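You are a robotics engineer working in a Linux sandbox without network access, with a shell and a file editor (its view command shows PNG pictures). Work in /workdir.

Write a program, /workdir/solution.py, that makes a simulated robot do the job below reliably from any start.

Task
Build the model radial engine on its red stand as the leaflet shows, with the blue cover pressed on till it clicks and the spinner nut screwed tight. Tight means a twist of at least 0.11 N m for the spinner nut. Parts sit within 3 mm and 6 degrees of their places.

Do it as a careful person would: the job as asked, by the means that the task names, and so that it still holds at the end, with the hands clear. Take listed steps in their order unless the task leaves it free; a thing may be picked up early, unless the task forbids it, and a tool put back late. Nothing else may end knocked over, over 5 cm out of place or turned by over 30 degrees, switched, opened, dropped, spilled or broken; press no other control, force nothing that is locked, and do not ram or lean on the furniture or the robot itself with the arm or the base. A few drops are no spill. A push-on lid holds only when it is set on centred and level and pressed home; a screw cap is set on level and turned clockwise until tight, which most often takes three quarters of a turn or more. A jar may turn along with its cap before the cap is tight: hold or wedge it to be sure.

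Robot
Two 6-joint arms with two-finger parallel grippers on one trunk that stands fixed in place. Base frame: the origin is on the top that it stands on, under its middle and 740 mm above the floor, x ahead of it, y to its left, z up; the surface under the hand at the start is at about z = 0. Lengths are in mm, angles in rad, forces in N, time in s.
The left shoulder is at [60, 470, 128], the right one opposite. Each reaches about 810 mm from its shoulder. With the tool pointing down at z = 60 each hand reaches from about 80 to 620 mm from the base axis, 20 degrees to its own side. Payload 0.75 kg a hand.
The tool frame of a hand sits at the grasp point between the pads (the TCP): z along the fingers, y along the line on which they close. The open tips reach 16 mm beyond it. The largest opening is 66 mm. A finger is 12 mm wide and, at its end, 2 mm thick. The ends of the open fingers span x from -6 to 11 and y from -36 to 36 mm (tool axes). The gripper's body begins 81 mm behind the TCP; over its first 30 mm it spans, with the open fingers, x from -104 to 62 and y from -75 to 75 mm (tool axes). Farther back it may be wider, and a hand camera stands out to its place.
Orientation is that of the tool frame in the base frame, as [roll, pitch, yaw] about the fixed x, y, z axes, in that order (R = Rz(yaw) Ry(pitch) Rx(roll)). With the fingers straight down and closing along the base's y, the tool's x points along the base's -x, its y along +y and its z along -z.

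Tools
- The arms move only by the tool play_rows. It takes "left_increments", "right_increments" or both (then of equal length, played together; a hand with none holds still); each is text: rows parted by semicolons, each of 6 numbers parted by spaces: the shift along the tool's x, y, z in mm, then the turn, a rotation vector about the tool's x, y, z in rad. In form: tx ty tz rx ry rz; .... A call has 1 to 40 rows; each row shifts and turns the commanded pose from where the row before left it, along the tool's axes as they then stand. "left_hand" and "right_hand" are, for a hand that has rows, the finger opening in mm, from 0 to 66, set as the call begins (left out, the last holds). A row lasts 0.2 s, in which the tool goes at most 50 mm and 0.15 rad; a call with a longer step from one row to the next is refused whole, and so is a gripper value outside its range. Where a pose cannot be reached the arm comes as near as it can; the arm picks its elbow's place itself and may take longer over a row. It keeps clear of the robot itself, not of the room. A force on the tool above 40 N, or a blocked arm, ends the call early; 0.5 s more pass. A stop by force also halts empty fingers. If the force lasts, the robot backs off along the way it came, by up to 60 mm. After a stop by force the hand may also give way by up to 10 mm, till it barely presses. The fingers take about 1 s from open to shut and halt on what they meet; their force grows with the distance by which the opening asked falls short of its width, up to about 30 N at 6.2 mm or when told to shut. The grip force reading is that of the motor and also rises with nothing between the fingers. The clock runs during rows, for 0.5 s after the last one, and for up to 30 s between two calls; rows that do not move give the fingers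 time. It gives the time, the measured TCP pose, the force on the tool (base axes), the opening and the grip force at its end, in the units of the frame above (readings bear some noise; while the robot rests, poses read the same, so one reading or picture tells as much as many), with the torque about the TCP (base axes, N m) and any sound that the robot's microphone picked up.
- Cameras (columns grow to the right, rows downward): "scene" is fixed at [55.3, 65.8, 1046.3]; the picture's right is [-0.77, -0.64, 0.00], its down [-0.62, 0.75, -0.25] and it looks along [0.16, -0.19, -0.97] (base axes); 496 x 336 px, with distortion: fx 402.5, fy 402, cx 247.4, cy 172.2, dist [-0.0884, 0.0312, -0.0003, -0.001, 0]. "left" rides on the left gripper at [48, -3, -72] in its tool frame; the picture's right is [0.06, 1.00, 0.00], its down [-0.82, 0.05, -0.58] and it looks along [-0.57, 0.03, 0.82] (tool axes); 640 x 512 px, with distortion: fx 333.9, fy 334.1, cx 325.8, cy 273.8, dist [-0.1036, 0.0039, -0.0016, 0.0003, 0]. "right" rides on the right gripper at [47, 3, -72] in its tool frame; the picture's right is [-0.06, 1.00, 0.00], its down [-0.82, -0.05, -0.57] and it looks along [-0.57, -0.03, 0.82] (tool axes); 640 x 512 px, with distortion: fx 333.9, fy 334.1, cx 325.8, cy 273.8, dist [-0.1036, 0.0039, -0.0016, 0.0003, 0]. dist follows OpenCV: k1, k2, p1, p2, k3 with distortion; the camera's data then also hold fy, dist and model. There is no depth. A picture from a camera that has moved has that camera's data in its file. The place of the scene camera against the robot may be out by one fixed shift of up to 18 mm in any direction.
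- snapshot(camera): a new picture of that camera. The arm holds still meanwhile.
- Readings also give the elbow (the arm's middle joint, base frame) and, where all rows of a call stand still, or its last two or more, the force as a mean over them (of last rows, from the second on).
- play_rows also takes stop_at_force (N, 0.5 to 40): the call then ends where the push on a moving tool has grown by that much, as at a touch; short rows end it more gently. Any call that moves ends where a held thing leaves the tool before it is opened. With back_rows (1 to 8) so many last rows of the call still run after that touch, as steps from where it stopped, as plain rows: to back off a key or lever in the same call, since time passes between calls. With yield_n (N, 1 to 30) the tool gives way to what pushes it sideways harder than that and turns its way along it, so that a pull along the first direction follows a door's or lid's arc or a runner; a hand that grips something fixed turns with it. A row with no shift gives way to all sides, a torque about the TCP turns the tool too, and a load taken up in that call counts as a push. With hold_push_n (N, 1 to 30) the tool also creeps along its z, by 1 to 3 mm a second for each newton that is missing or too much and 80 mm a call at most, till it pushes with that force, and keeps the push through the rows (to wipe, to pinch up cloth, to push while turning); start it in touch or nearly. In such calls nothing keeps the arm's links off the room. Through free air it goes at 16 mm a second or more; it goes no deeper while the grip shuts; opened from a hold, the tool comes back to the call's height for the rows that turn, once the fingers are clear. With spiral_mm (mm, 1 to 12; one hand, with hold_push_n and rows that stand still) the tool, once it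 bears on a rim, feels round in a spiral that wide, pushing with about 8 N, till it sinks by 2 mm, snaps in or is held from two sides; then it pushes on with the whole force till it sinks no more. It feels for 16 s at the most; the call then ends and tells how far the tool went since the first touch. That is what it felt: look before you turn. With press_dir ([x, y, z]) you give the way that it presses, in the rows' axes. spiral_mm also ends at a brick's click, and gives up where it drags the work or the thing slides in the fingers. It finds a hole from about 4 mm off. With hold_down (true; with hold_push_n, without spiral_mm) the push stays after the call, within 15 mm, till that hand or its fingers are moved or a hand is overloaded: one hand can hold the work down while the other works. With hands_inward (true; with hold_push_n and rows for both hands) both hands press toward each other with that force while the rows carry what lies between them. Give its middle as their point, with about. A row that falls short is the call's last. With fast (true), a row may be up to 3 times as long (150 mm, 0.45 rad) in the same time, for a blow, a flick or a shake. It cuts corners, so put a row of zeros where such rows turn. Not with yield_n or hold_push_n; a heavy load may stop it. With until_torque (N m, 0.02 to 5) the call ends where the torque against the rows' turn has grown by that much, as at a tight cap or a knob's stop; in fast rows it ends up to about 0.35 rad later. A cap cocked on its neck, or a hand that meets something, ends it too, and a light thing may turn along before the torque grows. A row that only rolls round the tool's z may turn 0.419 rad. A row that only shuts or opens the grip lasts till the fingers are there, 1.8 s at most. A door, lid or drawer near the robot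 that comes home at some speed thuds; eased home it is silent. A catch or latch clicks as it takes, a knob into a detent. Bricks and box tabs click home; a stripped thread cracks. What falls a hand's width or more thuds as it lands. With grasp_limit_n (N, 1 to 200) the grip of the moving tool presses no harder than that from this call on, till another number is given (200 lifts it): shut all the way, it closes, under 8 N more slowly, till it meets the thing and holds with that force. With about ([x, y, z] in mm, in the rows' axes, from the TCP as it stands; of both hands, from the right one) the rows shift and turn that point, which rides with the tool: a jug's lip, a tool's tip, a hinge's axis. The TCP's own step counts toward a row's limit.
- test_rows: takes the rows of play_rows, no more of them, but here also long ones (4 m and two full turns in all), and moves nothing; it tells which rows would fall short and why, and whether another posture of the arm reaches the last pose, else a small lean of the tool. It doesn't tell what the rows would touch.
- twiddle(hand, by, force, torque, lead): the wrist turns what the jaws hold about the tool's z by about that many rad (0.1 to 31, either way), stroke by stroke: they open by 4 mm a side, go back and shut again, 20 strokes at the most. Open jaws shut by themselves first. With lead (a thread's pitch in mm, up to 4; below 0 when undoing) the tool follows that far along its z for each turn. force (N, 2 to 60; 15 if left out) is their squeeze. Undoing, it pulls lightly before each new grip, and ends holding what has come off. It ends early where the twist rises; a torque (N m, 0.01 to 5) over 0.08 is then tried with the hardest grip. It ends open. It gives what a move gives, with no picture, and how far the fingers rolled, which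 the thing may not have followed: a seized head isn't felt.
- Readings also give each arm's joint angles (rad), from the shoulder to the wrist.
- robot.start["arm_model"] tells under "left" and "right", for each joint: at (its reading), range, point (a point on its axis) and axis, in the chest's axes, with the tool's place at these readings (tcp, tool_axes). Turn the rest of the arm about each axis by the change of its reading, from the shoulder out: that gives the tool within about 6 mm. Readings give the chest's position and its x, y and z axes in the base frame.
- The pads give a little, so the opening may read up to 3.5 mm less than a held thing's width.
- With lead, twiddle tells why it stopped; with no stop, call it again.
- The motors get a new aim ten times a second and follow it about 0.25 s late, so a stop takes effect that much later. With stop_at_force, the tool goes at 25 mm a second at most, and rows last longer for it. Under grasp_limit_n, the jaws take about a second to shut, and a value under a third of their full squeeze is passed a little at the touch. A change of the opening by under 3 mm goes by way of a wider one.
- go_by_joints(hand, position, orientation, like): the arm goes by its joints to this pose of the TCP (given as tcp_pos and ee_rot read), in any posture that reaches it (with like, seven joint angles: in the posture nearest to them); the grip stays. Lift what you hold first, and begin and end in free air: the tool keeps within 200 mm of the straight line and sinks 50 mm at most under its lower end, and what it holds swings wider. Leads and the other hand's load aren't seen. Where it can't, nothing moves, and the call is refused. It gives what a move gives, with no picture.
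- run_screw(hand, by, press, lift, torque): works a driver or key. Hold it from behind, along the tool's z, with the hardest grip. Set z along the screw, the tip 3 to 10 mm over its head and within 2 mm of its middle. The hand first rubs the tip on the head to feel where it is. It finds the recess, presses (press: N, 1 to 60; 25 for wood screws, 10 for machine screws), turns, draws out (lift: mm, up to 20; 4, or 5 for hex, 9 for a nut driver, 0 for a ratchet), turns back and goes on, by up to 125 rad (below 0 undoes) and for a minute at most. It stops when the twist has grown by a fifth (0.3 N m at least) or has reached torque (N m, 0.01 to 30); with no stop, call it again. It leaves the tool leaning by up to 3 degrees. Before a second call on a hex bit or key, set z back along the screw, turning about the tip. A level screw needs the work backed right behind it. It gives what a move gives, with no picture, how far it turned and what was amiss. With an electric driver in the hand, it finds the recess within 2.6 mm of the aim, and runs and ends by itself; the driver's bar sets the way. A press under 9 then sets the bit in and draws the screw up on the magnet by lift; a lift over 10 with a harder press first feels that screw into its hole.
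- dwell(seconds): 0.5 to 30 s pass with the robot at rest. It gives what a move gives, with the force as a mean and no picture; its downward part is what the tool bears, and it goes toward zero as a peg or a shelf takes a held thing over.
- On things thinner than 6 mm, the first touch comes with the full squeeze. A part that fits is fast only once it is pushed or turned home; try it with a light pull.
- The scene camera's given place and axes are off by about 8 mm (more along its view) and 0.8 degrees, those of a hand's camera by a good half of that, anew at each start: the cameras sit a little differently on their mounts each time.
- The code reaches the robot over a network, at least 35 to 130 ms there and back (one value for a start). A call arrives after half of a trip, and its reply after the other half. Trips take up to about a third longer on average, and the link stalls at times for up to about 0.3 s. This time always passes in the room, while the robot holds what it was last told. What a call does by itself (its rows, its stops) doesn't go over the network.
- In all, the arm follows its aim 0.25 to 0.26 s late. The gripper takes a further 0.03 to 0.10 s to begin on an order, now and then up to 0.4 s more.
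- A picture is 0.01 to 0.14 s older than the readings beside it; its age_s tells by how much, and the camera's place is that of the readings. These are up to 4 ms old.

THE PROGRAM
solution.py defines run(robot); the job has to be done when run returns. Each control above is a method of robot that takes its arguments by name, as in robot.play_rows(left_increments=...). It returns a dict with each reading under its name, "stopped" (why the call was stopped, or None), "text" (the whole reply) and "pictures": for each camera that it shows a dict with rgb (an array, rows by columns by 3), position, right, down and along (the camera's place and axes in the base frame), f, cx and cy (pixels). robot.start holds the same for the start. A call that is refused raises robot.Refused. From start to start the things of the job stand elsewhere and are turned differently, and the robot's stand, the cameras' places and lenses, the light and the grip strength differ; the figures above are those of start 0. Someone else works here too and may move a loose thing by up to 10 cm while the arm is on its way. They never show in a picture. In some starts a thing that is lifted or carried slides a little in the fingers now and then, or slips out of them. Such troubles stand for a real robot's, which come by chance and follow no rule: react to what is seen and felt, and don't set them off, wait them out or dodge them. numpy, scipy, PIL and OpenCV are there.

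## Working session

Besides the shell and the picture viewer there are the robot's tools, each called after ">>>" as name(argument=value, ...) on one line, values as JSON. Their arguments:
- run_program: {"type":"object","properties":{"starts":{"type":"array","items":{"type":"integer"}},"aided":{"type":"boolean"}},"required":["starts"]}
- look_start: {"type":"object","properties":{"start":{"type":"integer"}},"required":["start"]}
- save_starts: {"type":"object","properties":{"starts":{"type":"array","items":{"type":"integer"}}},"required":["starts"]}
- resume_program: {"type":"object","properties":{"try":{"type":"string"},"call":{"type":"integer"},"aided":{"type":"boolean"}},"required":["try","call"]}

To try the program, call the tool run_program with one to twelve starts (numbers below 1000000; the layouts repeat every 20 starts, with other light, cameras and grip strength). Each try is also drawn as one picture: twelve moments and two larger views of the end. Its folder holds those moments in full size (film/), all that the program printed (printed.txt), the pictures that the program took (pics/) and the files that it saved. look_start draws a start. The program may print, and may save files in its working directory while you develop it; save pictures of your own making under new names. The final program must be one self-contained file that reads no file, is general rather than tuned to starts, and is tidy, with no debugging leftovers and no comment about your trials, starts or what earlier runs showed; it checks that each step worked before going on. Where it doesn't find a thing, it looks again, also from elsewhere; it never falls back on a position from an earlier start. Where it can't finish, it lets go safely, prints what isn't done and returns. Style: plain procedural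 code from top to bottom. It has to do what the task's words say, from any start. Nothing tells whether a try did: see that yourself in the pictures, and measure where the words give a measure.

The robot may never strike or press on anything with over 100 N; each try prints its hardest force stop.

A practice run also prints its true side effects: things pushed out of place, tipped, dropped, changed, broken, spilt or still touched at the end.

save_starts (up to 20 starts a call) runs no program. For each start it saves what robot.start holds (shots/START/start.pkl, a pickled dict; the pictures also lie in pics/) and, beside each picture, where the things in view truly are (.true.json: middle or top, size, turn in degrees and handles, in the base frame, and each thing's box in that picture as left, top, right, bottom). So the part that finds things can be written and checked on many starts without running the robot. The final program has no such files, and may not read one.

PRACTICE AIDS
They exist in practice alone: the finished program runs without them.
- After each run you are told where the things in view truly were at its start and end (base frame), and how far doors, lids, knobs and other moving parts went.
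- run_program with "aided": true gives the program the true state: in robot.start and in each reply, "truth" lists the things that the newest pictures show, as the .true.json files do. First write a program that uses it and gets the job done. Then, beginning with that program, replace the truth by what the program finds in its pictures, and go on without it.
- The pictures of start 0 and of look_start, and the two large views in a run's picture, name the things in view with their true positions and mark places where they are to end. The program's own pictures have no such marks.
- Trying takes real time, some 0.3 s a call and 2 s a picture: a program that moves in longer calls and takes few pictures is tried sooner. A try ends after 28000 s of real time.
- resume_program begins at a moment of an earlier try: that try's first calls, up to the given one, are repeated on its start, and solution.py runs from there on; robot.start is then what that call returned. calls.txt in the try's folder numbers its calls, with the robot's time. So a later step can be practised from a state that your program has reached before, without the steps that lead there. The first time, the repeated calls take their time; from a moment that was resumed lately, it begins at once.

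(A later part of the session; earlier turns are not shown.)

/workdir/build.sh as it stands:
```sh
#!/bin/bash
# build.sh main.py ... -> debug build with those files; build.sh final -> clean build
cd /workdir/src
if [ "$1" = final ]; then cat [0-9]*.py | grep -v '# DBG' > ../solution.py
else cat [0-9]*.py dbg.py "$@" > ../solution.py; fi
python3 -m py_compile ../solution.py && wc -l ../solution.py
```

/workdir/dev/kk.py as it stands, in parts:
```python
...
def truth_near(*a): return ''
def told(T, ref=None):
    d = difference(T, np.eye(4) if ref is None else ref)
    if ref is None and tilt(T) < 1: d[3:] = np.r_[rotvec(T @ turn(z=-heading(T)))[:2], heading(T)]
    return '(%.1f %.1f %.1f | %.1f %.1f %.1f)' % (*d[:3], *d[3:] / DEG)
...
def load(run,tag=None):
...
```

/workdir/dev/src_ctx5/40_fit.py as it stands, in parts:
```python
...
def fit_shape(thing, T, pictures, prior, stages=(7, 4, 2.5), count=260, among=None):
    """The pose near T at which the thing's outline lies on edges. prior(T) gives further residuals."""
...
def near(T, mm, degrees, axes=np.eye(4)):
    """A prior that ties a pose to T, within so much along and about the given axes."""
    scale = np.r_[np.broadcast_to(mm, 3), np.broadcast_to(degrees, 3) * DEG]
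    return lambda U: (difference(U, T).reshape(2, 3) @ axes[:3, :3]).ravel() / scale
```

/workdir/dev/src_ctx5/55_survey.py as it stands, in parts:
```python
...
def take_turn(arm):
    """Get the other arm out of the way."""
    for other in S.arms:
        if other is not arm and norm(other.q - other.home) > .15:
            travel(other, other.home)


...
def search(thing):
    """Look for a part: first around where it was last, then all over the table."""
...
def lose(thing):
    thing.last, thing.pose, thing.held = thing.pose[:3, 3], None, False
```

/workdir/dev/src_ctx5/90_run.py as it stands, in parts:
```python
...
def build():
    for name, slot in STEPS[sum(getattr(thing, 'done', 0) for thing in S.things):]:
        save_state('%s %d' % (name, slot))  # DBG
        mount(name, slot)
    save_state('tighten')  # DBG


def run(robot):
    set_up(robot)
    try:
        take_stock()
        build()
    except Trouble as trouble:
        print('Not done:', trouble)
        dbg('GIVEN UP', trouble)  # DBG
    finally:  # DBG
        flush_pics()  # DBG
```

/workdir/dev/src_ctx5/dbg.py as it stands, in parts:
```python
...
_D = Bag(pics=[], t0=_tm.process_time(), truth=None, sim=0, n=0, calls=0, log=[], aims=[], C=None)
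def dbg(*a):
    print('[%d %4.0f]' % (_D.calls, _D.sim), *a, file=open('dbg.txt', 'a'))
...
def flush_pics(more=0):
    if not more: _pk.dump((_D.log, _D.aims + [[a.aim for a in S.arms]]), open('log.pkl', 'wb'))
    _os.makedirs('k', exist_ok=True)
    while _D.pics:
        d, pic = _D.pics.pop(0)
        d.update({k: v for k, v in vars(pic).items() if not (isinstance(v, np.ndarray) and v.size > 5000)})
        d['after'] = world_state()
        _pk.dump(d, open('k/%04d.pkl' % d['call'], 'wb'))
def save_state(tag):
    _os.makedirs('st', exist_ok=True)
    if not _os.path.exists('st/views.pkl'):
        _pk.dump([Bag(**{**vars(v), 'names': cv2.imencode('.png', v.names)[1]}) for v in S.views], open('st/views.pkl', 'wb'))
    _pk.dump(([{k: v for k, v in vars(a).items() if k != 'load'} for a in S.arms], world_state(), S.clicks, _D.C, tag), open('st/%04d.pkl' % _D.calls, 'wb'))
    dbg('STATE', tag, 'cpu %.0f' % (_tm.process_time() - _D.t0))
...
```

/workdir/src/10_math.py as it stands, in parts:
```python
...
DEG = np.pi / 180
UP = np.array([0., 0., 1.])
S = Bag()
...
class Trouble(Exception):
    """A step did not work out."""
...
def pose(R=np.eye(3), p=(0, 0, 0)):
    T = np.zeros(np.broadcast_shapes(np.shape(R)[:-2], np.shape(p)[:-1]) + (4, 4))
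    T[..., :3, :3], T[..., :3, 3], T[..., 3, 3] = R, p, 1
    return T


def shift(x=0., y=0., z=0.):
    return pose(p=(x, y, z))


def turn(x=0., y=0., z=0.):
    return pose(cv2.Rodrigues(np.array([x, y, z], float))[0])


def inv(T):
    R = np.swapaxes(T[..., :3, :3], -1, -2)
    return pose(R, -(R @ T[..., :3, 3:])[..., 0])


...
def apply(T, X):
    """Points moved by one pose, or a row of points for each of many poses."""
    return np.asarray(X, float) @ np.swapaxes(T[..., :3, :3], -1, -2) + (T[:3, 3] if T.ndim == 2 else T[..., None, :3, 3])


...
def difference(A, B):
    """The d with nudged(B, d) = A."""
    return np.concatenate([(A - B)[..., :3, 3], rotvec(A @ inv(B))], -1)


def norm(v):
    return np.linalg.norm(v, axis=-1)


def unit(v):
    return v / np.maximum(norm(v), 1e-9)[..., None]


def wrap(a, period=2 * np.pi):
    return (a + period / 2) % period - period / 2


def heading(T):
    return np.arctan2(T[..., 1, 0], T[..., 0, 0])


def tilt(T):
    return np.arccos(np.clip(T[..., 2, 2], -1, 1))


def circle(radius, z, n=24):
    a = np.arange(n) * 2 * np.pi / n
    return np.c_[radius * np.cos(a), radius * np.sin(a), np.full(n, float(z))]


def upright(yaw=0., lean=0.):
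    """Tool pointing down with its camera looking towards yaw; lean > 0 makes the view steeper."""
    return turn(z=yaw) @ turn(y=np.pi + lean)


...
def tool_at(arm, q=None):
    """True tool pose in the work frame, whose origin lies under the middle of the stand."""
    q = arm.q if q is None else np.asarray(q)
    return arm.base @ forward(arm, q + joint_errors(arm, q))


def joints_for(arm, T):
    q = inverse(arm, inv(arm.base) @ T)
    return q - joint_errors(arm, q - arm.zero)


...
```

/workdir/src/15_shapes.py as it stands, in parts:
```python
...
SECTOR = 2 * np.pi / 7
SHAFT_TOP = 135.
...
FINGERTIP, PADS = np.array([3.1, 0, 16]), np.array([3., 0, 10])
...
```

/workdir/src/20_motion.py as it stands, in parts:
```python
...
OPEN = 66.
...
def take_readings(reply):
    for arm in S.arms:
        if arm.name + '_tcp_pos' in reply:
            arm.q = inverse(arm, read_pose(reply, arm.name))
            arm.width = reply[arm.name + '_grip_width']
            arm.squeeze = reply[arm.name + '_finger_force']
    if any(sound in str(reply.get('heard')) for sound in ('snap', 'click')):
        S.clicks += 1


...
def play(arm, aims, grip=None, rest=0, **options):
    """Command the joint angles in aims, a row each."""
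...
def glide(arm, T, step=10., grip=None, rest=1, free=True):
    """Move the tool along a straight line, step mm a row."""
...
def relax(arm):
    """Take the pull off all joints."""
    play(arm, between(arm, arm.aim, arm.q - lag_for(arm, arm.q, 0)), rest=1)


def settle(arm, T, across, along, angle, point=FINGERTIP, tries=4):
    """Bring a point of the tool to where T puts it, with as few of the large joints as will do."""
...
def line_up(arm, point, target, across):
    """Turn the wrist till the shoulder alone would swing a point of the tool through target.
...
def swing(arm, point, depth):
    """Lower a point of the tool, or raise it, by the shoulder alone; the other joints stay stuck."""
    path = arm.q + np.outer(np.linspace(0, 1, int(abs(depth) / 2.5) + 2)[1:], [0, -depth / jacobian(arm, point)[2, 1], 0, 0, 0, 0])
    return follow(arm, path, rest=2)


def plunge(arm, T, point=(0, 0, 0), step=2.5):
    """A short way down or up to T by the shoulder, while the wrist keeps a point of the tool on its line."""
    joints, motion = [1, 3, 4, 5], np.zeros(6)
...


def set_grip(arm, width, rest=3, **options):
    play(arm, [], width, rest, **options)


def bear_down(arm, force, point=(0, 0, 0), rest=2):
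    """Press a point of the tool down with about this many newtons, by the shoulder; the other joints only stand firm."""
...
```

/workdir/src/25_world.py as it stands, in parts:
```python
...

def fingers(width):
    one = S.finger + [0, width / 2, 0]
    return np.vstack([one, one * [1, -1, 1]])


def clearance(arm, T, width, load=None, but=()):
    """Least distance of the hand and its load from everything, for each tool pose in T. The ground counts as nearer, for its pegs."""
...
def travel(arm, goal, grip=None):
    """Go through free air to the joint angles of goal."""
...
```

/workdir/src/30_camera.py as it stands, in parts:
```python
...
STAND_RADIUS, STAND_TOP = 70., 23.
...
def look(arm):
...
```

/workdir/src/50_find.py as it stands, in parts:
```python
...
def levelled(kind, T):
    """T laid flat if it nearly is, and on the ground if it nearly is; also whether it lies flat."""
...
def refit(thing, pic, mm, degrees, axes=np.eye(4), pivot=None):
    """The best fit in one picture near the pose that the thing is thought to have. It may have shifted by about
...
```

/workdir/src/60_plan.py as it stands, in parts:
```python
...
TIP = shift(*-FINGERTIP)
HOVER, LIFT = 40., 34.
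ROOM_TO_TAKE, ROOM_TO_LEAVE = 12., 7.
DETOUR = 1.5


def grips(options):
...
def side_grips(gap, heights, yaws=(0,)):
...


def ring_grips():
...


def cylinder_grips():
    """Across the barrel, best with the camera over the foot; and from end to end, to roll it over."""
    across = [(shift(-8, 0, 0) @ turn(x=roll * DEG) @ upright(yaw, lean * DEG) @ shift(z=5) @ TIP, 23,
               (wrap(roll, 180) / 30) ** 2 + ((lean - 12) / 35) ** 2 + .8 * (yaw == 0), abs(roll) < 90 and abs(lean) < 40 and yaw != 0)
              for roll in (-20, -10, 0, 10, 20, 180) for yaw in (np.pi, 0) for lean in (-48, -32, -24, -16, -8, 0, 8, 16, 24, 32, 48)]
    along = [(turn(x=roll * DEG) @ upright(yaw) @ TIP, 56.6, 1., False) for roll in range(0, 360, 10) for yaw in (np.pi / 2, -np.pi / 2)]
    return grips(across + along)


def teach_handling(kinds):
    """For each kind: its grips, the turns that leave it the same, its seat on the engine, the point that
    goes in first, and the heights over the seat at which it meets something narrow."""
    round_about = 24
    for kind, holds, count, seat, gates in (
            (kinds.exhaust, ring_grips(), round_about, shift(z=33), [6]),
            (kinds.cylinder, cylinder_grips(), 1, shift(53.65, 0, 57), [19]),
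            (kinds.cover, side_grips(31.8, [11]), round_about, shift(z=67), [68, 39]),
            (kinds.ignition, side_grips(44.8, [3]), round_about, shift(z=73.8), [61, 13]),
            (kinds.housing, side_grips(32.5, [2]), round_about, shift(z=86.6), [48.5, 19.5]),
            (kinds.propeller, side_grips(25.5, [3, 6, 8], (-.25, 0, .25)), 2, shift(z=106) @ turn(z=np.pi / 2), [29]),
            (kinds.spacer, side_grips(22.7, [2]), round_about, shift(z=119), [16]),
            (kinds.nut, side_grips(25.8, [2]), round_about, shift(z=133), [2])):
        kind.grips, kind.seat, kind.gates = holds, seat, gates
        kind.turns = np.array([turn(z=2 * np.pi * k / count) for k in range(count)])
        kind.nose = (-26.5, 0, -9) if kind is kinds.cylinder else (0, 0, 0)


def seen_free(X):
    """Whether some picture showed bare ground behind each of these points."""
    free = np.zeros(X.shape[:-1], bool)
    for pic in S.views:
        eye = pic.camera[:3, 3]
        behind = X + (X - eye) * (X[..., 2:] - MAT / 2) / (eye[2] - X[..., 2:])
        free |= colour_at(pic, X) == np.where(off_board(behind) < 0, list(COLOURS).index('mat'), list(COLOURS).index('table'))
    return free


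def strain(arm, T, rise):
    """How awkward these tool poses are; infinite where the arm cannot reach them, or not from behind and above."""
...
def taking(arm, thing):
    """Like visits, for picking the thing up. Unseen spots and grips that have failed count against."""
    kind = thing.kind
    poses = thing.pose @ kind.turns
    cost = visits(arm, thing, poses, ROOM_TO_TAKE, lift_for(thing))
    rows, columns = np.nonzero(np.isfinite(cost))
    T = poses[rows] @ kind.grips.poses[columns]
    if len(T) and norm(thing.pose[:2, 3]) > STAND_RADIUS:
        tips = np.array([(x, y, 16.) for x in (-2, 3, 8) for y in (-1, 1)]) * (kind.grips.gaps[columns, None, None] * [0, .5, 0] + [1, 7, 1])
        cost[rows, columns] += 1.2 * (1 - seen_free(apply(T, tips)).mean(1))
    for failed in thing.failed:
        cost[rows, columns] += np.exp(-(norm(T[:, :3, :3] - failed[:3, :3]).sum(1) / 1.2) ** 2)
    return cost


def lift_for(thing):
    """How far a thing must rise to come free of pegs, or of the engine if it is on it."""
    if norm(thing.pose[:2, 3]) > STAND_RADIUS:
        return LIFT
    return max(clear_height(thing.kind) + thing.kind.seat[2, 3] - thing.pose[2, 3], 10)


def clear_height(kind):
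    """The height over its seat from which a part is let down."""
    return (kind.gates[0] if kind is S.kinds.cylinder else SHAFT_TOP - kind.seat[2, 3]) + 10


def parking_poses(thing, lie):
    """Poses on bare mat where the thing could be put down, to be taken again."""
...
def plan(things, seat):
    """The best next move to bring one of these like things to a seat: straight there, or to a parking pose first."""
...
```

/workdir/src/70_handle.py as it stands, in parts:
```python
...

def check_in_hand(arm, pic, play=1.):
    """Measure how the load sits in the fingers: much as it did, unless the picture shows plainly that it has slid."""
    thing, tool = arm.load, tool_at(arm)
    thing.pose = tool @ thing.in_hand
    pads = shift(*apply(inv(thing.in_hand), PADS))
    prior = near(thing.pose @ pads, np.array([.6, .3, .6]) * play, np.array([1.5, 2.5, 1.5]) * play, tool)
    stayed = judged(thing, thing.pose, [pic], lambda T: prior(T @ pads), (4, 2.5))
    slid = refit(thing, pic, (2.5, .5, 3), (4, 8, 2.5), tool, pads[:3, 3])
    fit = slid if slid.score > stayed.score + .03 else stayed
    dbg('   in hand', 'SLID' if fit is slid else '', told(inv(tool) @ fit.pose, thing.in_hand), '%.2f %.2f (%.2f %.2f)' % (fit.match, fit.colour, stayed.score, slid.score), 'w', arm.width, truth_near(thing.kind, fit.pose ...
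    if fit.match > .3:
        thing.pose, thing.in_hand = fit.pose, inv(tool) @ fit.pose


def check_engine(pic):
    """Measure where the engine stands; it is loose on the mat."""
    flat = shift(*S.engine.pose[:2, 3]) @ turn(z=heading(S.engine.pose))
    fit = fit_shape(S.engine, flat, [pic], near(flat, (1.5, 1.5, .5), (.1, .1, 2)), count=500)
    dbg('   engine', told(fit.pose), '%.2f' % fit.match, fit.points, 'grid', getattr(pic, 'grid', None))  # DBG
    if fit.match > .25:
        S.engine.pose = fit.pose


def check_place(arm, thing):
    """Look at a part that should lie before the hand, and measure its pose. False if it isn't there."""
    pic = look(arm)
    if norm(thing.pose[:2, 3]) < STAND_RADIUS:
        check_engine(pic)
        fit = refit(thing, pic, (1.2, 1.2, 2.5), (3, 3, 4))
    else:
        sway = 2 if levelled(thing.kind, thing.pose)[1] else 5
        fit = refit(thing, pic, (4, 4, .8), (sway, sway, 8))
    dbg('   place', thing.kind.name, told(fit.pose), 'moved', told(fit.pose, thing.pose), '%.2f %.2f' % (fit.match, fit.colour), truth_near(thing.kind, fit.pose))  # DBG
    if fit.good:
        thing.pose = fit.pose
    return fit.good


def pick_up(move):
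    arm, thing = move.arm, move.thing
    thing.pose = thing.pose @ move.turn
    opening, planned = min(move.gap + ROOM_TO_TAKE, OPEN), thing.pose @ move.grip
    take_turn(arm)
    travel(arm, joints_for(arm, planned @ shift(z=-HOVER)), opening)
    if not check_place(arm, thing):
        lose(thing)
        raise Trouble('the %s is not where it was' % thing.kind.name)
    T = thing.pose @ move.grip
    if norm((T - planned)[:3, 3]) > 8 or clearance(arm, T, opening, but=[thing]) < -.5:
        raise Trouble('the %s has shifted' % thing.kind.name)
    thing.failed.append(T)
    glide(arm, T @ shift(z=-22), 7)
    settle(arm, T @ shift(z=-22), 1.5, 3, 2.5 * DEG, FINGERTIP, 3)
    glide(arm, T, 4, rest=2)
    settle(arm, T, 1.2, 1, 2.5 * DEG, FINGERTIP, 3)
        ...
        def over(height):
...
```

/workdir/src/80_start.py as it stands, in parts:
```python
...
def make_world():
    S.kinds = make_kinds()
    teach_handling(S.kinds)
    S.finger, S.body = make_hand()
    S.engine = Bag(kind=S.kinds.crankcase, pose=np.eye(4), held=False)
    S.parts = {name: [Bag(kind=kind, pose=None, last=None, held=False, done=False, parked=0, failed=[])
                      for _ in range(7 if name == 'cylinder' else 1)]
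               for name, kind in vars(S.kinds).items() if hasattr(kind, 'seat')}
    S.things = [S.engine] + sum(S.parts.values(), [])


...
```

```bash
cd /workdir; python3 - <<'E'
f='src/60_plan.py'; s=open(f).read()
s=s.replace("+ .8 * (yaw == 0), abs(roll) < 90 and abs(lean) < 40 and yaw != 0)","+ .3 * (yaw != 0), abs(roll) < 90 and abs(lean) < 40 and yaw == 0)")
s=s.replace('"""Across the barrel, best with the camera over the foot; and from end to end, to roll it over."""','"""Across the barrel, with the camera over the foot to seat it; and from end to end, to roll it over."""')
i=s.index('def teach_handling'); j=s.index('def seen_free')
s=s[:i]+'''def teach_handling(kinds):
    """For each kind: its grips, the turns that leave it the same, its seat on the engine, the point that goes
    in first, and its gates: the heights over the seat at which it meets something narrow, and how true it must be there."""
    round_about = 24
    for kind, holds, count, seat, gates in (
            (kinds.exhaust, ring_grips(), round_about, shift(z=33), [(6, .6)]),
            (kinds.cylinder, cylinder_grips(), 1, shift(53.4, 0, 57.5), [(18.5, .33)]),
            (kinds.cover, side_grips(31.8, [9.5]), round_about, shift(z=67.5), [(67.5, .9), (38.5, .4)]),
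            (kinds.ignition, side_grips(44.8, [1.2]), round_about, shift(z=74.3), [(12.8, .45)]),
            (kinds.housing, side_grips(32.5, [1.5]), round_about, shift(z=87), [(48, .9), (19, .4)]),
            (kinds.propeller, side_grips(25.5, [2.5, 5, 8], (-.25, 0, .25)), 2, shift(z=106) @ turn(z=np.pi / 2 + DRAG), [(29, .35)]),
            (kinds.spacer, side_grips(22.7, [1.2]), round_about, shift(z=119), [(16, .4)]),
            (kinds.nut, side_grips(25.8, [1.5]), round_about, shift(z=133), [(2, .35)])):
        kind.grips, kind.seat, kind.gates = holds, seat, gates
        kind.turns = np.array([turn(z=2 * np.pi * k / count) for k in range(count)])
        kind.nose = (-26.5, 0, -9) if kind is kinds.cylinder else (0, 0, 0)


'''+s[j:]
s=s.replace("DETOUR = 1.5\n","DETOUR = 1.5\nDRAG = 21 * DEG  # the nut takes the propeller about this far along as it gets tight\n")
s=s.replace("return (kind.gates[0] if kind is S.kinds.cylinder else SHAFT_TOP - kind.seat[2, 3]) + 10","return (kind.gates[0][0] if kind is S.kinds.cylinder else SHAFT_TOP - kind.seat[2, 3]) + 10")
open(f,'w').write(s)

f='src/70_handle.py'; s=open(f).read()
i=s.index('def check_engine')
s=s[:i].replace("def check_in_hand(arm, pic, play=1.):","def check_in_hand(arm, pic, give=1.):").replace("* play,","* give,")+'''def check_engine(pic):
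    """Measure where the engine stands; it is loose on the mat."""
    flat = shift(*S.engine.pose[:2, 3]) @ turn(z=heading(S.engine.pose))
    fit = fit_shape(S.engine, flat, [pic], near(flat, (1.5, 1.5, .5), (.1, .1, 2)), count=500)
    dbg('   engine', told(fit.pose), '%.2f' % fit.match, fit.points, 'grid', getattr(pic, 'grid', None))  # DBG
    if fit.match > .25:
        moved = fit.pose @ inv(S.engine.pose)
        for thing in S.things:
            if thing.pose is not None and not thing.held and on_stand(thing):
                thing.pose = moved @ thing.pose


def check_place(arm, thing):
    """Look at a part that should lie before the hand, and measure its pose. False if it isn't there."""
    pic = look(arm)
    if on_stand(thing):
        check_engine(pic)
        fit = refit(thing, pic, (1.2, 1.2, 2.5), (3, 3, 4))
    else:
        sway = 2 if levelled(thing.kind, thing.pose)[1] else 5
        fit = refit(thing, pic, (4, 4, .8), (sway, sway, 8))
    dbg('   place', thing.kind.name, told(fit.pose), 'moved', told(fit.pose, thing.pose), '%.2f %.2f' % (fit.match, fit.colour), truth_near(thing.kind, fit.pose))  # DBG
    if fit.good:
        thing.pose = fit.pose
    return fit.good


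def reach_round(arm, T):
    """Bring the open fingers to the tool pose T, along their own direction. False if they don't get there."""
    glide(arm, T @ shift(z=-22), 7)
    settle(arm, T @ shift(z=-22), 1.8, 4, 2.5 * DEG, tries=2)
    glide(arm, T, 4, rest=2)
    settle(arm, T, 1.3, .8, 2.5 * DEG, tries=3)
    miss = apply(inv(T) @ tool_at(arm), FINGERTIP) - FINGERTIP
    dbg('   at grip', miss)  # DBG
    return norm(miss) < 4


def pick_up(move):
    arm, thing = move.arm, move.thing
    thing.pose = thing.pose @ move.turn
    opening, planned = min(move.gap + ROOM_TO_TAKE, OPEN), thing.pose @ move.grip
    thing.failed.append(planned)
    take_turn(arm)
    travel(arm, joints_for(arm, planned @ shift(z=-HOVER)), opening)
    if not check_place(arm, thing):
        lose(thing)
        raise Trouble('the %s is not where it was' % thing.kind.name)
    T = thing.pose @ move.grip
    if norm((T - planned)[:3, 3]) > 8 or clearance(arm, T, opening, but=[thing]) < -.5:
        thing.failed.pop()
        raise Trouble('the %s has shifted' % thing.kind.name)
    if not reach_round(arm, T):
        raise Trouble('the fingers did not get round the %s' % thing.kind.name)
    set_grip(arm, 0, 4, grasp_limit_n=200)
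    dbg('   shut', arm.width, arm.squeeze)  # DBG
    if not move.gap - 7.5 < arm.width < move.gap + 3:
        raise Trouble('the fingers did not close on the %s' % thing.kind.name)
    tool, lift = tool_at(arm), lift_for(thing)
    thing.in_hand = inv(tool) @ thing.pose
    thing.in_hand[1, 3] -= apply(inv(tool) @ T, FINGERTIP)[1]
    thing.held, thing.gap, arm.load = True, arm.width, thing
    plunge(arm, shift(z=min(lift, 14)) @ tool, FINGERTIP)
    glide(arm, shift(z=lift) @ tool, 6)
    check_in_hand(arm, look(arm), 2)
    thing.failed = []


def let_go(arm):
    """Open the fingers a little and draw back."""
    thing = arm.load
    relax(arm)
    thing.pose, thing.held, arm.load = tool_at(arm) @ thing.in_hand, False, None
    set_grip(arm, thing.gap + 1 + ROOM_TO_LEAVE)
    glide(arm, tool_at(arm) @ shift(z=-HOVER), 6)


def holding_at(thing, T, height):
    """The tool pose that holds a thing so high over the pose T."""
    return shift(z=height) @ T @ inv(thing.in_hand)


def park(move):
    arm, thing = move.arm, move.thing
    travel(arm, joints_for(arm, holding_at(thing, move.goal, LIFT)))
    check_in_hand(arm, look(arm))
    glide(arm, holding_at(thing, move.goal, 5), 6)
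    settle(arm, holding_at(thing, move.goal, 5), 4, 3, 2.5 * DEG, tries=1)
    plunge(arm, holding_at(thing, move.goal, -1.5))
    let_go(arm)
    thing.pose, thing.parked = levelled(thing.kind, thing.pose)[0], thing.parked + 1
    if not check_place(arm, thing):
        lose(thing)


def sight(arm, goal):
    """Measure the load and the engine in one picture, and make sure that the load can still be seated as it is held."""
    thing, pic = arm.load, look(arm)
    check_in_hand(arm, pic)
    check_engine(pic)
    T = holding_at(thing, S.engine.pose @ goal, 0)
    if joints_for(arm, T)[2] < .45 or clearance(arm, T, thing.gap + 1, but=[thing]) < -2.5:
        raise Trouble('the %s has slid too far in the fingers' % thing.kind.name)


def off_seat(arm, goal):
    """Where the load's leading point is, against where it has to end."""
    nose = arm.load.kind.nose
    return apply(tool_at(arm) @ arm.load.in_hand, nose) - apply(S.engine.pose @ goal, nose)


def pass_gate(arm, goal, gate, across):
    """Line the load up just over a narrow place and let it in; failing that, feel around it."""
    thing = arm.load
    if off_seat(arm, goal)[2] > gate + 15:
        glide(arm, holding_at(thing, S.engine.pose @ goal, gate + 5), 4, free=False)
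        sight(arm, goal)
    for aside in np.vstack([np.zeros((2, 3)), circle(.9, 0, 4), circle(1.5, 0, 5)]):
        T, nose = holding_at(thing, S.engine.pose @ goal @ shift(*aside), gate), apply(thing.in_hand, thing.kind.nose)
        settle(arm, shift(z=4) @ T, 2.5, 2, 1.5 * DEG, nose)
        line_up(arm, nose, apply(T, nose), across)
        dbg('   over gate', off_seat(arm, goal))  # DBG
        swing(arm, nose, off_seat(arm, goal)[2] - gate + 4.5)
        dbg('   by arm', off_seat(arm, goal))  # DBG
        sight(arm, goal)
        dbg('   gate', gate, off_seat(arm, goal))  # DBG
        if off_seat(arm, goal)[2] < max(gate - 2.3, .9):
            return
        swing(arm, nose, off_seat(arm, goal)[2] - gate - 4)
        sight(arm, goal)
    raise Trouble('the %s does not go in' % thing.kind.name)


def snap_on(arm, nose, clicks):
    """Press ever harder till there has been a click."""
    for force in (6, 10, 15, 20, 26, 32):
        if S.clicks == clicks:
            bear_down(arm, force, nose, 3)
    return S.clicks > clicks


def insert(move):
    arm, thing, goal, clicks = move.arm, move.thing, move.goal, S.clicks
    travel(arm, joints_for(arm, holding_at(thing, S.engine.pose @ goal, clear_height(thing.kind))))
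    sight(arm, goal)
    for gate, across in thing.kind.gates:
        pass_gate(arm, goal, gate, across)
    nose = apply(thing.in_hand, thing.kind.nose)
    if off_seat(arm, goal)[2] > 18:
        glide(arm, holding_at(thing, S.engine.pose @ goal, 7), 4, free=False)
    plunge(arm, holding_at(thing, S.engine.pose @ goal, -2), nose)
    thing.loose = thing.kind is S.kinds.cover and not snap_on(arm, nose, clicks)
    dbg('   down', off_seat(arm, goal))  # DBG
    let_go(arm)
    if not check_place(arm, thing):
        lose(thing)
        raise Trouble('the %s did not stay on the engine' % thing.kind.name)
    dbg('   ON', thing.kind.name, told(inv(S.engine.pose @ goal) @ thing.pose))  # DBG


def is_seated(thing, seat):
    off = inv(S.engine.pose @ seat) @ thing.pose
    return norm(off[:2, 3]) < 3 and abs(off[2, 3]) < 2.8 and tilt(off) < 8 * DEG and not thing.loose


def put_aside(arm):
    """Put the load down on bare mat."""
    thing = arm.load
    thing.pose = tool_at(arm) @ thing.in_hand
    poses = parking_poses(thing, max(thing.kind.lies[::2], key=lambda lie: thing.pose[2, :3] @ lie[2, :3]))
    cost = strain(arm, poses @ inv(thing.in_hand), LIFT)
    if on_stand(thing):
        glide(arm, shift(z=lift_for(thing)) @ tool_at(arm), 4, free=False)
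    for P in poses[np.argsort(cost)][:np.isfinite(cost).sum()]:
        if clearance(arm, P @ inv(thing.in_hand), thing.gap + ROOM_TO_LEAVE, but=[thing]) > -2.5:
            return park(Bag(arm=arm, thing=thing, goal=P))


def recover():
    """After a mishap: hands empty and clear."""
    for arm in S.arms:
        for step in (put_aside, put_aside, let_go):
            try:
                if arm.load:
                    step(arm)
            except Trouble as trouble:
                print('While clearing up:', trouble)
        if clearance(arm, tool_at(arm), arm.width) < 10:
            if arm.grip < arm.width - 3:
                set_grip(arm, arm.width + ROOM_TO_LEAVE)
            glide(arm, tool_at(arm) @ shift(z=-HOVER), 6)


def mount(name, slot):
    """Bring a loose part of this kind to its seat on the engine."""
    things = [thing for thing in S.parts[name] if not thing.done]
    seat = turn(z=slot * SECTOR) @ things[0].kind.seat
    for _ in range(12):
        for thing in things:
            if thing.pose is None and (thing.last is not None or all(other.pose is None for other in things)):
                search(thing)
        try:
            found = [thing for thing in things if thing.pose is not None]
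            begun = [thing for thing in found if thing.parked or on_stand(thing)]
            move = plan(begun or found, seat)
            dbg('MOVE', move.arm.name, move.thing.kind.name, told(move.thing.pose), 'park ' + told(move.goal) if move.parking else 'seat', '%.1f' % move.cost, 'grip', told(move.grip @ turn(y=np.pi)))  # DBG
            pick_up(move)
            if move.parking:
                park(move)
            else:
                insert(move)
                if is_seated(move.thing, seat):
                    move.thing.done = True
                    return
        except Trouble as trouble:
            print('Trying again:', trouble)
            dbg('TROUBLE', trouble)  # DBG
            recover()
    raise Trouble('the %s could not be fitted' % things[0].kind.name)
'''
open(f,'w').write(s)

f='src/60_plan.py'; s=open(f).read()
s=s.replace("    if len(T) and norm(thing.pose[:2, 3]) > STAND_RADIUS:","    if len(T) and not on_stand(thing):")
s=s.replace("    if norm(thing.pose[:2, 3]) > STAND_RADIUS:\n        return LIFT","    if not on_stand(thing):\n        return LIFT")
open(f,'w').write(s)
f='src/25_world.py'; s=open(f).read()
s=s.replace('''def fingers(width):''','''def on_stand(thing):
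    return norm(thing.pose[:2, 3] - S.engine.pose[:2, 3]) < STAND_RADIUS


def fingers(width):''')
open(f,'w').write(s)
f='src/55_survey.py'; s=open(f).read()
s=s.replace("    thing.last, thing.pose, thing.held = thing.pose[:3, 3], None, False","    thing.last, thing.pose, thing.held, thing.failed = thing.pose[:3, 3], None, False, []")
open(f,'w').write(s)
f='src/80_start.py'; s=open(f).read()
s=s.replace("held=False, done=False, parked=0, failed=[])","held=False, done=False, loose=False, parked=0, failed=[])")
open(f,'w').write(s)
E
./py /workdir/dev/testplan.py 0 > /tmp/o1 2>&1 & ./py /workdir/dev/testplan.py 1 > /tmp/o2 2>&1; wait; cat /tmp/o1 /tmp/o2
```

```text
010_start20 [373. -50.]
 |exh0 R0.3 |cyl0 R1.3(f0,0) |cyl1 L0.6(f8,-10) |cyl6 R0.1(f8,0) |cyl2 L2.0(f31,10) |cyl5 Lp1.7(f0,0) R0.1(f8,0) |cyl3 Lp1.9(h-8,0) L0.1(f8,0) |cyl4 Rp4.3(f0,-50) R0.1(f8,0) |cov0 R1.2 |ign0 R0.9 |hou0 R0.1 |pro0 L2.3 |spa0 R0.3 |nut0 R0.0  t13
011_start21 [373.  50.]
 |exh0 R0.4 |cyl0 L0.5(f0,-10) |cyl1 L0.1(f8,0) |cyl6 L0.5(f-8,10) |cyl2 L0.1(f8,0) |cyl5 L0.5(f0,10) |cyl3 L0.6(f8,10) |cyl4 L1.5(f-8,10) |cov0 L1.5 |ign0 R1.3 |hou0 L0.8 |pro0 L0.9 |spa0 L0.3 |nut0 L0.4  t11
011_start24 [323. -50.]
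 |exh0 R0.4 |cyl0 R0.1(f8,0) |cyl1 L0.1(f8,0) |cyl6 L2.3(f-24,0) |cyl2 L0.6(f24,0) |cyl5 Lp1.6(f8,0) R0.1(f8,0) |cyl3 L0.5(f8,0) |cyl4 L1.5(f-8,10) |cov0 R1.2 |ign0 R0.9 |hou0 R0.8 |pro0 L2.8 |spa0 R0.3 |nut0 R0.0  t12
011_start29 [373.  50.]
 |exh0 R0.3 |cyl0 L0.5(f0,-10) |cyl1 L0.1(f8,0) |cyl6 L0.9(f-8,10) |cyl2 L0.1(f8,0) |cyl5 L0.5(f0,10) |cyl3 L0.1(f8,0) |cyl4 L0.1(f8,0) |cov0 R1.6 |ign0 R1.3 |hou0 R1.2 |pro0 L0.5 |spa0 L0.3 |nut0 L0.4  t11
011_start33 [373. -50.]
 |exh0 R0.4 |cyl0 R0.5(f0,10) |cyl1 L0.6(f8,-10) |cyl6 R0.2(f8,0) |cyl2 L0.1(f8,0) |cyl5 R0.7(f8,10) |cyl3 L0.1(f8,0) |cyl4 L0.9(f8,10) |cov0 L1.6 |ign0 R0.9 |hou0 R0.8 |pro0 R0.5 |spa0 R0.3 |nut0 R0.0  t12
011_start36 [373. -50.]
 |exh0 R0.4 |cyl0 R0.5(f0,10) |cyl1 L0.5(f0,-10) |cyl6 Lp1.6(f8,0) R0.1(f8,0) |cyl2 L0.1(f8,0) |cyl5 Lp1.6(f8,0) R0.1(f8,0) |cyl3 L0.2(f8,0) |cyl4 Lp4.7(f0,50) R0.1(f8,0) |cov0 R1.2 |ign0 R0.9 |hou0 R0.8 |pro0 R0.0 |spa0 R0.3 |nut0 R0.0  t13
010_start23 [373.   0.]
 |exh0 R0.3 |cyl0 L0.8(f0,-10) |cyl1 L0.1(f8,0) |cyl6 L2.3(f-24,0) |cyl2 L0.2(f15,0) |cyl5 L1.6(f-8,10) |cyl3 Lp2.1(h-15,0) L0.1(f8,0) |cyl4 Lp2.6(f0,0) R0.1(f8,0) |cov0 R1.3 |ign0 R0.9 |hou0 R0.8 |pro0 L2.3 |spa0 R0.3 |nut0 R0.2  t13
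011_start22 [373.  50.]
 |exh0 R0.4 |cyl0 L0.5(f0,-10) |cyl1 L0.1(f8,0) |cyl6 R0.6(f0,10) |cyl2 L0.1(f8,0) |cyl5 L0.5(f0,10) |cyl3 L0.5(f8,0) |cyl4 L1.5(f-8,10) |cov0 R1.3 |ign0 R1.3 |hou0 L0.8 |pro0 L0.0 |spa0 L0.3 |nut0 L0.5  t12
011_start32 [373.   0.]
 |exh0 R0.4 |cyl0 L0.6(f0,-10) |cyl1 L0.1(f8,0) |cyl6 R1.2(f-8,10) |cyl2 L0.1(f8,0) |cyl5 L1.0(f-8,10) |cyl3 L1.4(f24,10) |cyl4 Lp4.4(f0,50) R0.1(f8,0) |cov0 R1.3 |ign0 R0.9 |hou0 R0.8 |pro0 L0.7 |spa0 R0.3 |nut0 R0.2  t10
011_start35 [373.  50.]
 |exh0 R0.4 |cyl0 L0.5(f0,-10) |cyl1 L0.1(f8,0) |cyl6 R0.6(f8,10) |cyl2 L0.1(f8,0) |cyl5 R2.1(f31,10) |cyl3 Lp7.8(f0,89) Lp4.3(f0,39) L0.1(f8,0) cyl? |cov0 L1.5 |ign0 R1.3 |hou0 R1.2 |pro0 L0.0 |spa0 L0.3 |nut0 L0.5  t11
011_start38 [323.   0.]
 |exh0 R0.3 |cyl0 L0.5(f0,-10) |cyl1 L0.1(f8,0) |cyl6 R0.6(f24,0) |cyl2 L0.4(f8,10) |cyl5 L2.3(f-24,0) |cyl3 L0.5(f0,-10) |cyl4 Lp4.2(f0,50) L0.1(f8,0) |cov0 R0.9 |ign0 R0.9 |hou0 R0.8 |pro0 L0.6 |spa0 R0.3 |nut0 R0.3  t13
```

```bash
cd /workdir; cat > src/75_nut.py <<'E'


# ---------------------------------------------------------------- tightening

NUT_HOME = 127.
NUT_OPENING, STROKE = 37., 2.7
TIGHT, WRIST_DRAG = .11, .05  # N m
GRIP_POINT = np.array([0, 0, 13.])


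def nearer_arm():
    return min(S.arms, key=lambda arm: norm((arm.shoulder - arm.stand - S.engine.pose[:3, 3])[:2]))


def round_shaft(arm, height, roll):
    """The tool pose with the fingertips round the shaft at this height: upright, or leaning as little as the arm needs."""
    x, y = S.engine.pose[:2, 3]
    axis = np.cross(UP, unit((arm.shoulder - arm.stand - [x, y, 0]) * [1, 1, 0]))
    for lean in np.arange(0, 20, .25) * DEG:
        q = joints_for(arm, shift(x, y, height) @ turn(*axis * lean) @ upright() @ shift(z=-FINGERTIP[2]))
        if q[2] > .52:
            break
    return tool_at(arm, np.r_[q[:5], roll])


def roll_to(arm, angle):
    """Turn the last joint alone."""
    last = np.linspace(arm.aim[5], angle, int(abs(angle - arm.aim[5]) / .41) + 2)[1:]
    if not play(arm, [np.r_[arm.aim[:5], a] for a in last], rest=1):
        raise Trouble('the wrist was stopped while turning')


def centre_on_nut(arm, height, roll):
    roll_to(arm, roll)
    T = round_shaft(arm, height, roll)
    settle(arm, T, 2.5, 1.2, 1 * DEG, GRIP_POINT)
    line_up(arm, GRIP_POINT, apply(T, GRIP_POINT), .45)
    dbg('   centred', difference(tool_at(arm), T) / [1, 1, 1, DEG, DEG, DEG])  # DBG


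def nut_height(arm):
    """The height of the nut's underside, from a picture."""
    nut, pic = S.parts['nut'][0], look(arm)
    check_engine(pic)
    nut.pose = S.engine.pose @ shift(z=(inv(S.engine.pose) @ nut.pose)[2, 3])
    fit = refit(nut, pic, (.4, .4, 3), (1, 1, 1))
    dbg('   nut', told(inv(S.engine.pose) @ fit.pose), '%.2f %.2f' % (fit.match, fit.colour), truth_near(nut.kind, fit.pose))  # DBG
    if not fit.good:
        raise Trouble('the nut is not on the shaft')
    nut.pose = fit.pose
    return (inv(S.engine.pose) @ nut.pose)[2, 3]


def spin_down(arm):
    """Run the nut down with a grip so light that it slips once the nut is home."""
    height = nut_height(arm)
    for stroke in range(18):
        centre_on_nut(arm, height + 1.5, -STROKE)
        set_grip(arm, 0, 3, grasp_limit_n=6)
        roll_to(arm, STROKE)
        set_grip(arm, NUT_OPENING, 2)
        if height < NUT_HOME + .1 and stroke >= 8:
            if nut_height(arm) < NUT_HOME + 1.2:
                return
        height = max(height - .8, NUT_HOME)
    raise Trouble('the nut does not run down its thread')


def wrench(arm):
    """Twist the nut with the full grip, pressing so that the stand stays. Gives the twist that the wrist has felt."""
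    centre_on_nut(arm, NUT_HOME + 2, 0)
    set_grip(arm, 0, 4, grasp_limit_n=200)
    bear_down(arm, 5, GRIP_POINT)
    twists = []
    for step in (.15, .1, .06, .05, .04, .04, .04):
        roll_to(arm, arm.aim[5] + step)
        twists.append(arm.twist)
        dbg('   twist', arm.twist, tool_at(arm)[:3, 3], arm.width, arm.squeeze, 'lag', (arm.q - arm.aim) * 1e3)  # DBG
    relax(arm)
    set_grip(arm, NUT_OPENING, 2)
    return np.median(twists[2:]) - WRIST_DRAG


def tighten():
    arm = nearer_arm()
    take_turn(arm)
    travel(arm, joints_for(arm, round_shaft(arm, SHAFT_TOP + HOVER, 0)), NUT_OPENING)
    height = nut_height(arm)
    glide(arm, round_shaft(arm, height + 22, 0), 6)
    centre_on_nut(arm, height + 22, 0)
    glide(arm, round_shaft(arm, height + 2, 0), 4)
    spin_down(arm)
    save_state('wrench')  # DBG
    tight = any(wrench(arm) > TIGHT + .02 for _ in range(4))
    glide(arm, round_shaft(arm, SHAFT_TOP + HOVER, arm.q[5]), 6)
    if nut_height(arm) > NUT_HOME + 1.5 or not tight:
        raise Trouble('the nut does not get tight')


def propeller_off(arm):
    """By what angle the propeller stands off its line in the leaflet, from a picture."""
    propeller, pic = S.parts['propeller'][0], look(arm)
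    check_engine(pic)
    fit = refit(propeller, pic, (.6, .6, 1), (1, 1, 10))
    dbg('   propeller', told(inv(S.engine.pose) @ fit.pose), '%.2f %.2f' % (fit.match, fit.colour), truth_near(propeller.kind, fit.pose))  # DBG
    if not fit.good:
        raise Trouble('the propeller does not show on the shaft')
    propeller.pose = fit.pose
    return wrap(heading(fit.pose) - heading(S.engine.pose) - np.pi / 2, np.pi)


def straighten():
    """Push the propeller's nearer blade round to its line with the side of an open finger."""
    arm, propeller = nearer_arm(), S.parts['propeller'][0]
    propeller.pose = propeller.pose @ turn(z=-DRAG)

    def astride(angle, aside, height):
        return S.engine.pose @ turn(z=angle + arm.side * np.pi / 2) @ shift(90, aside, height) @ upright(np.pi) @ TIP

    for _ in range(4):
        travel(arm, joints_for(arm, astride(0, 0, 170)), OPEN)
        off = propeller_off(arm)
        if abs(off) < 2.5 * DEG:
            return
        glide(arm, astride(off, 0, 135), 7)
        glide(arm, astride(off, 0, 106), 5)
        glide(arm, astride(off, -21 * np.sign(off) * .8, 106), 4)
        glide(arm, astride(0, -21.5 * np.sign(off), 106), 2.5, rest=2)
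        glide(arm, astride(0, 0, 106), 5)
        glide(arm, astride(0, 0, 170), 7)
    raise Trouble('the propeller does not stand as in the leaflet')
E
python3 - <<'E'
f='/workdir/src/20_motion.py'; s=open(f).read()
s=s.replace("            arm.squeeze = reply[arm.name + '_finger_force']\n","            arm.twist = reply[arm.name + '_ft_torque'][2]\n            arm.squeeze = reply[arm.name + '_finger_force']  # DBG\n")
open(f,'w').write(s)
f='/workdir/src/90_run.py'; s=open(f).read()
s=s.replace("    save_state('tighten')  # DBG\n","    save_state('tighten')  # DBG\n    tighten()\n    save_state('straighten')  # DBG\n    straighten()\n")
s=s.replace("""        dbg('GIVEN UP', trouble)  # DBG
""","""        dbg('GIVEN UP', trouble)  # DBG
        recover()
    for arm in S.arms:
        travel(arm, arm.home, OPEN)
    dbg('END', 'cpu %.0f' % (_tm.process_time() - _D.t0))  # DBG
    flush_pics()  # DBG
""").replace("""    finally:  # DBG
        flush_pics()  # DBG
""","")
open(f,'w').write(s)
E
cat src/90_run.py; ./build.sh
```

```text
STEPS = ([('exhaust', 0)] + [('cylinder', slot) for slot in (0, 1, 6, 2, 5, 3, 4)]
         + [(name, 0) for name in ('cover', 'ignition', 'housing', 'propeller', 'spacer', 'nut')])


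def build():
    for name, slot in STEPS[sum(getattr(thing, 'done', 0) for thing in S.things):]:
        save_state('%s %d' % (name, slot))  # DBG
        mount(name, slot)
    save_state('tighten')  # DBG
    tighten()
    save_state('straighten')  # DBG
    straighten()


def run(robot):
    set_up(robot)
    try:
        take_stock()
        build()
    except Trouble as trouble:
        print('Not done:', trouble)
        dbg('GIVEN UP', trouble)  # DBG
        recover()
    for arm in S.arms:
        travel(arm, arm.home, OPEN)
    dbg('END', 'cpu %.0f' % (_tm.process_time() - _D.t0))  # DBG
    flush_pics()  # DBG
2020 ../solution.py
```

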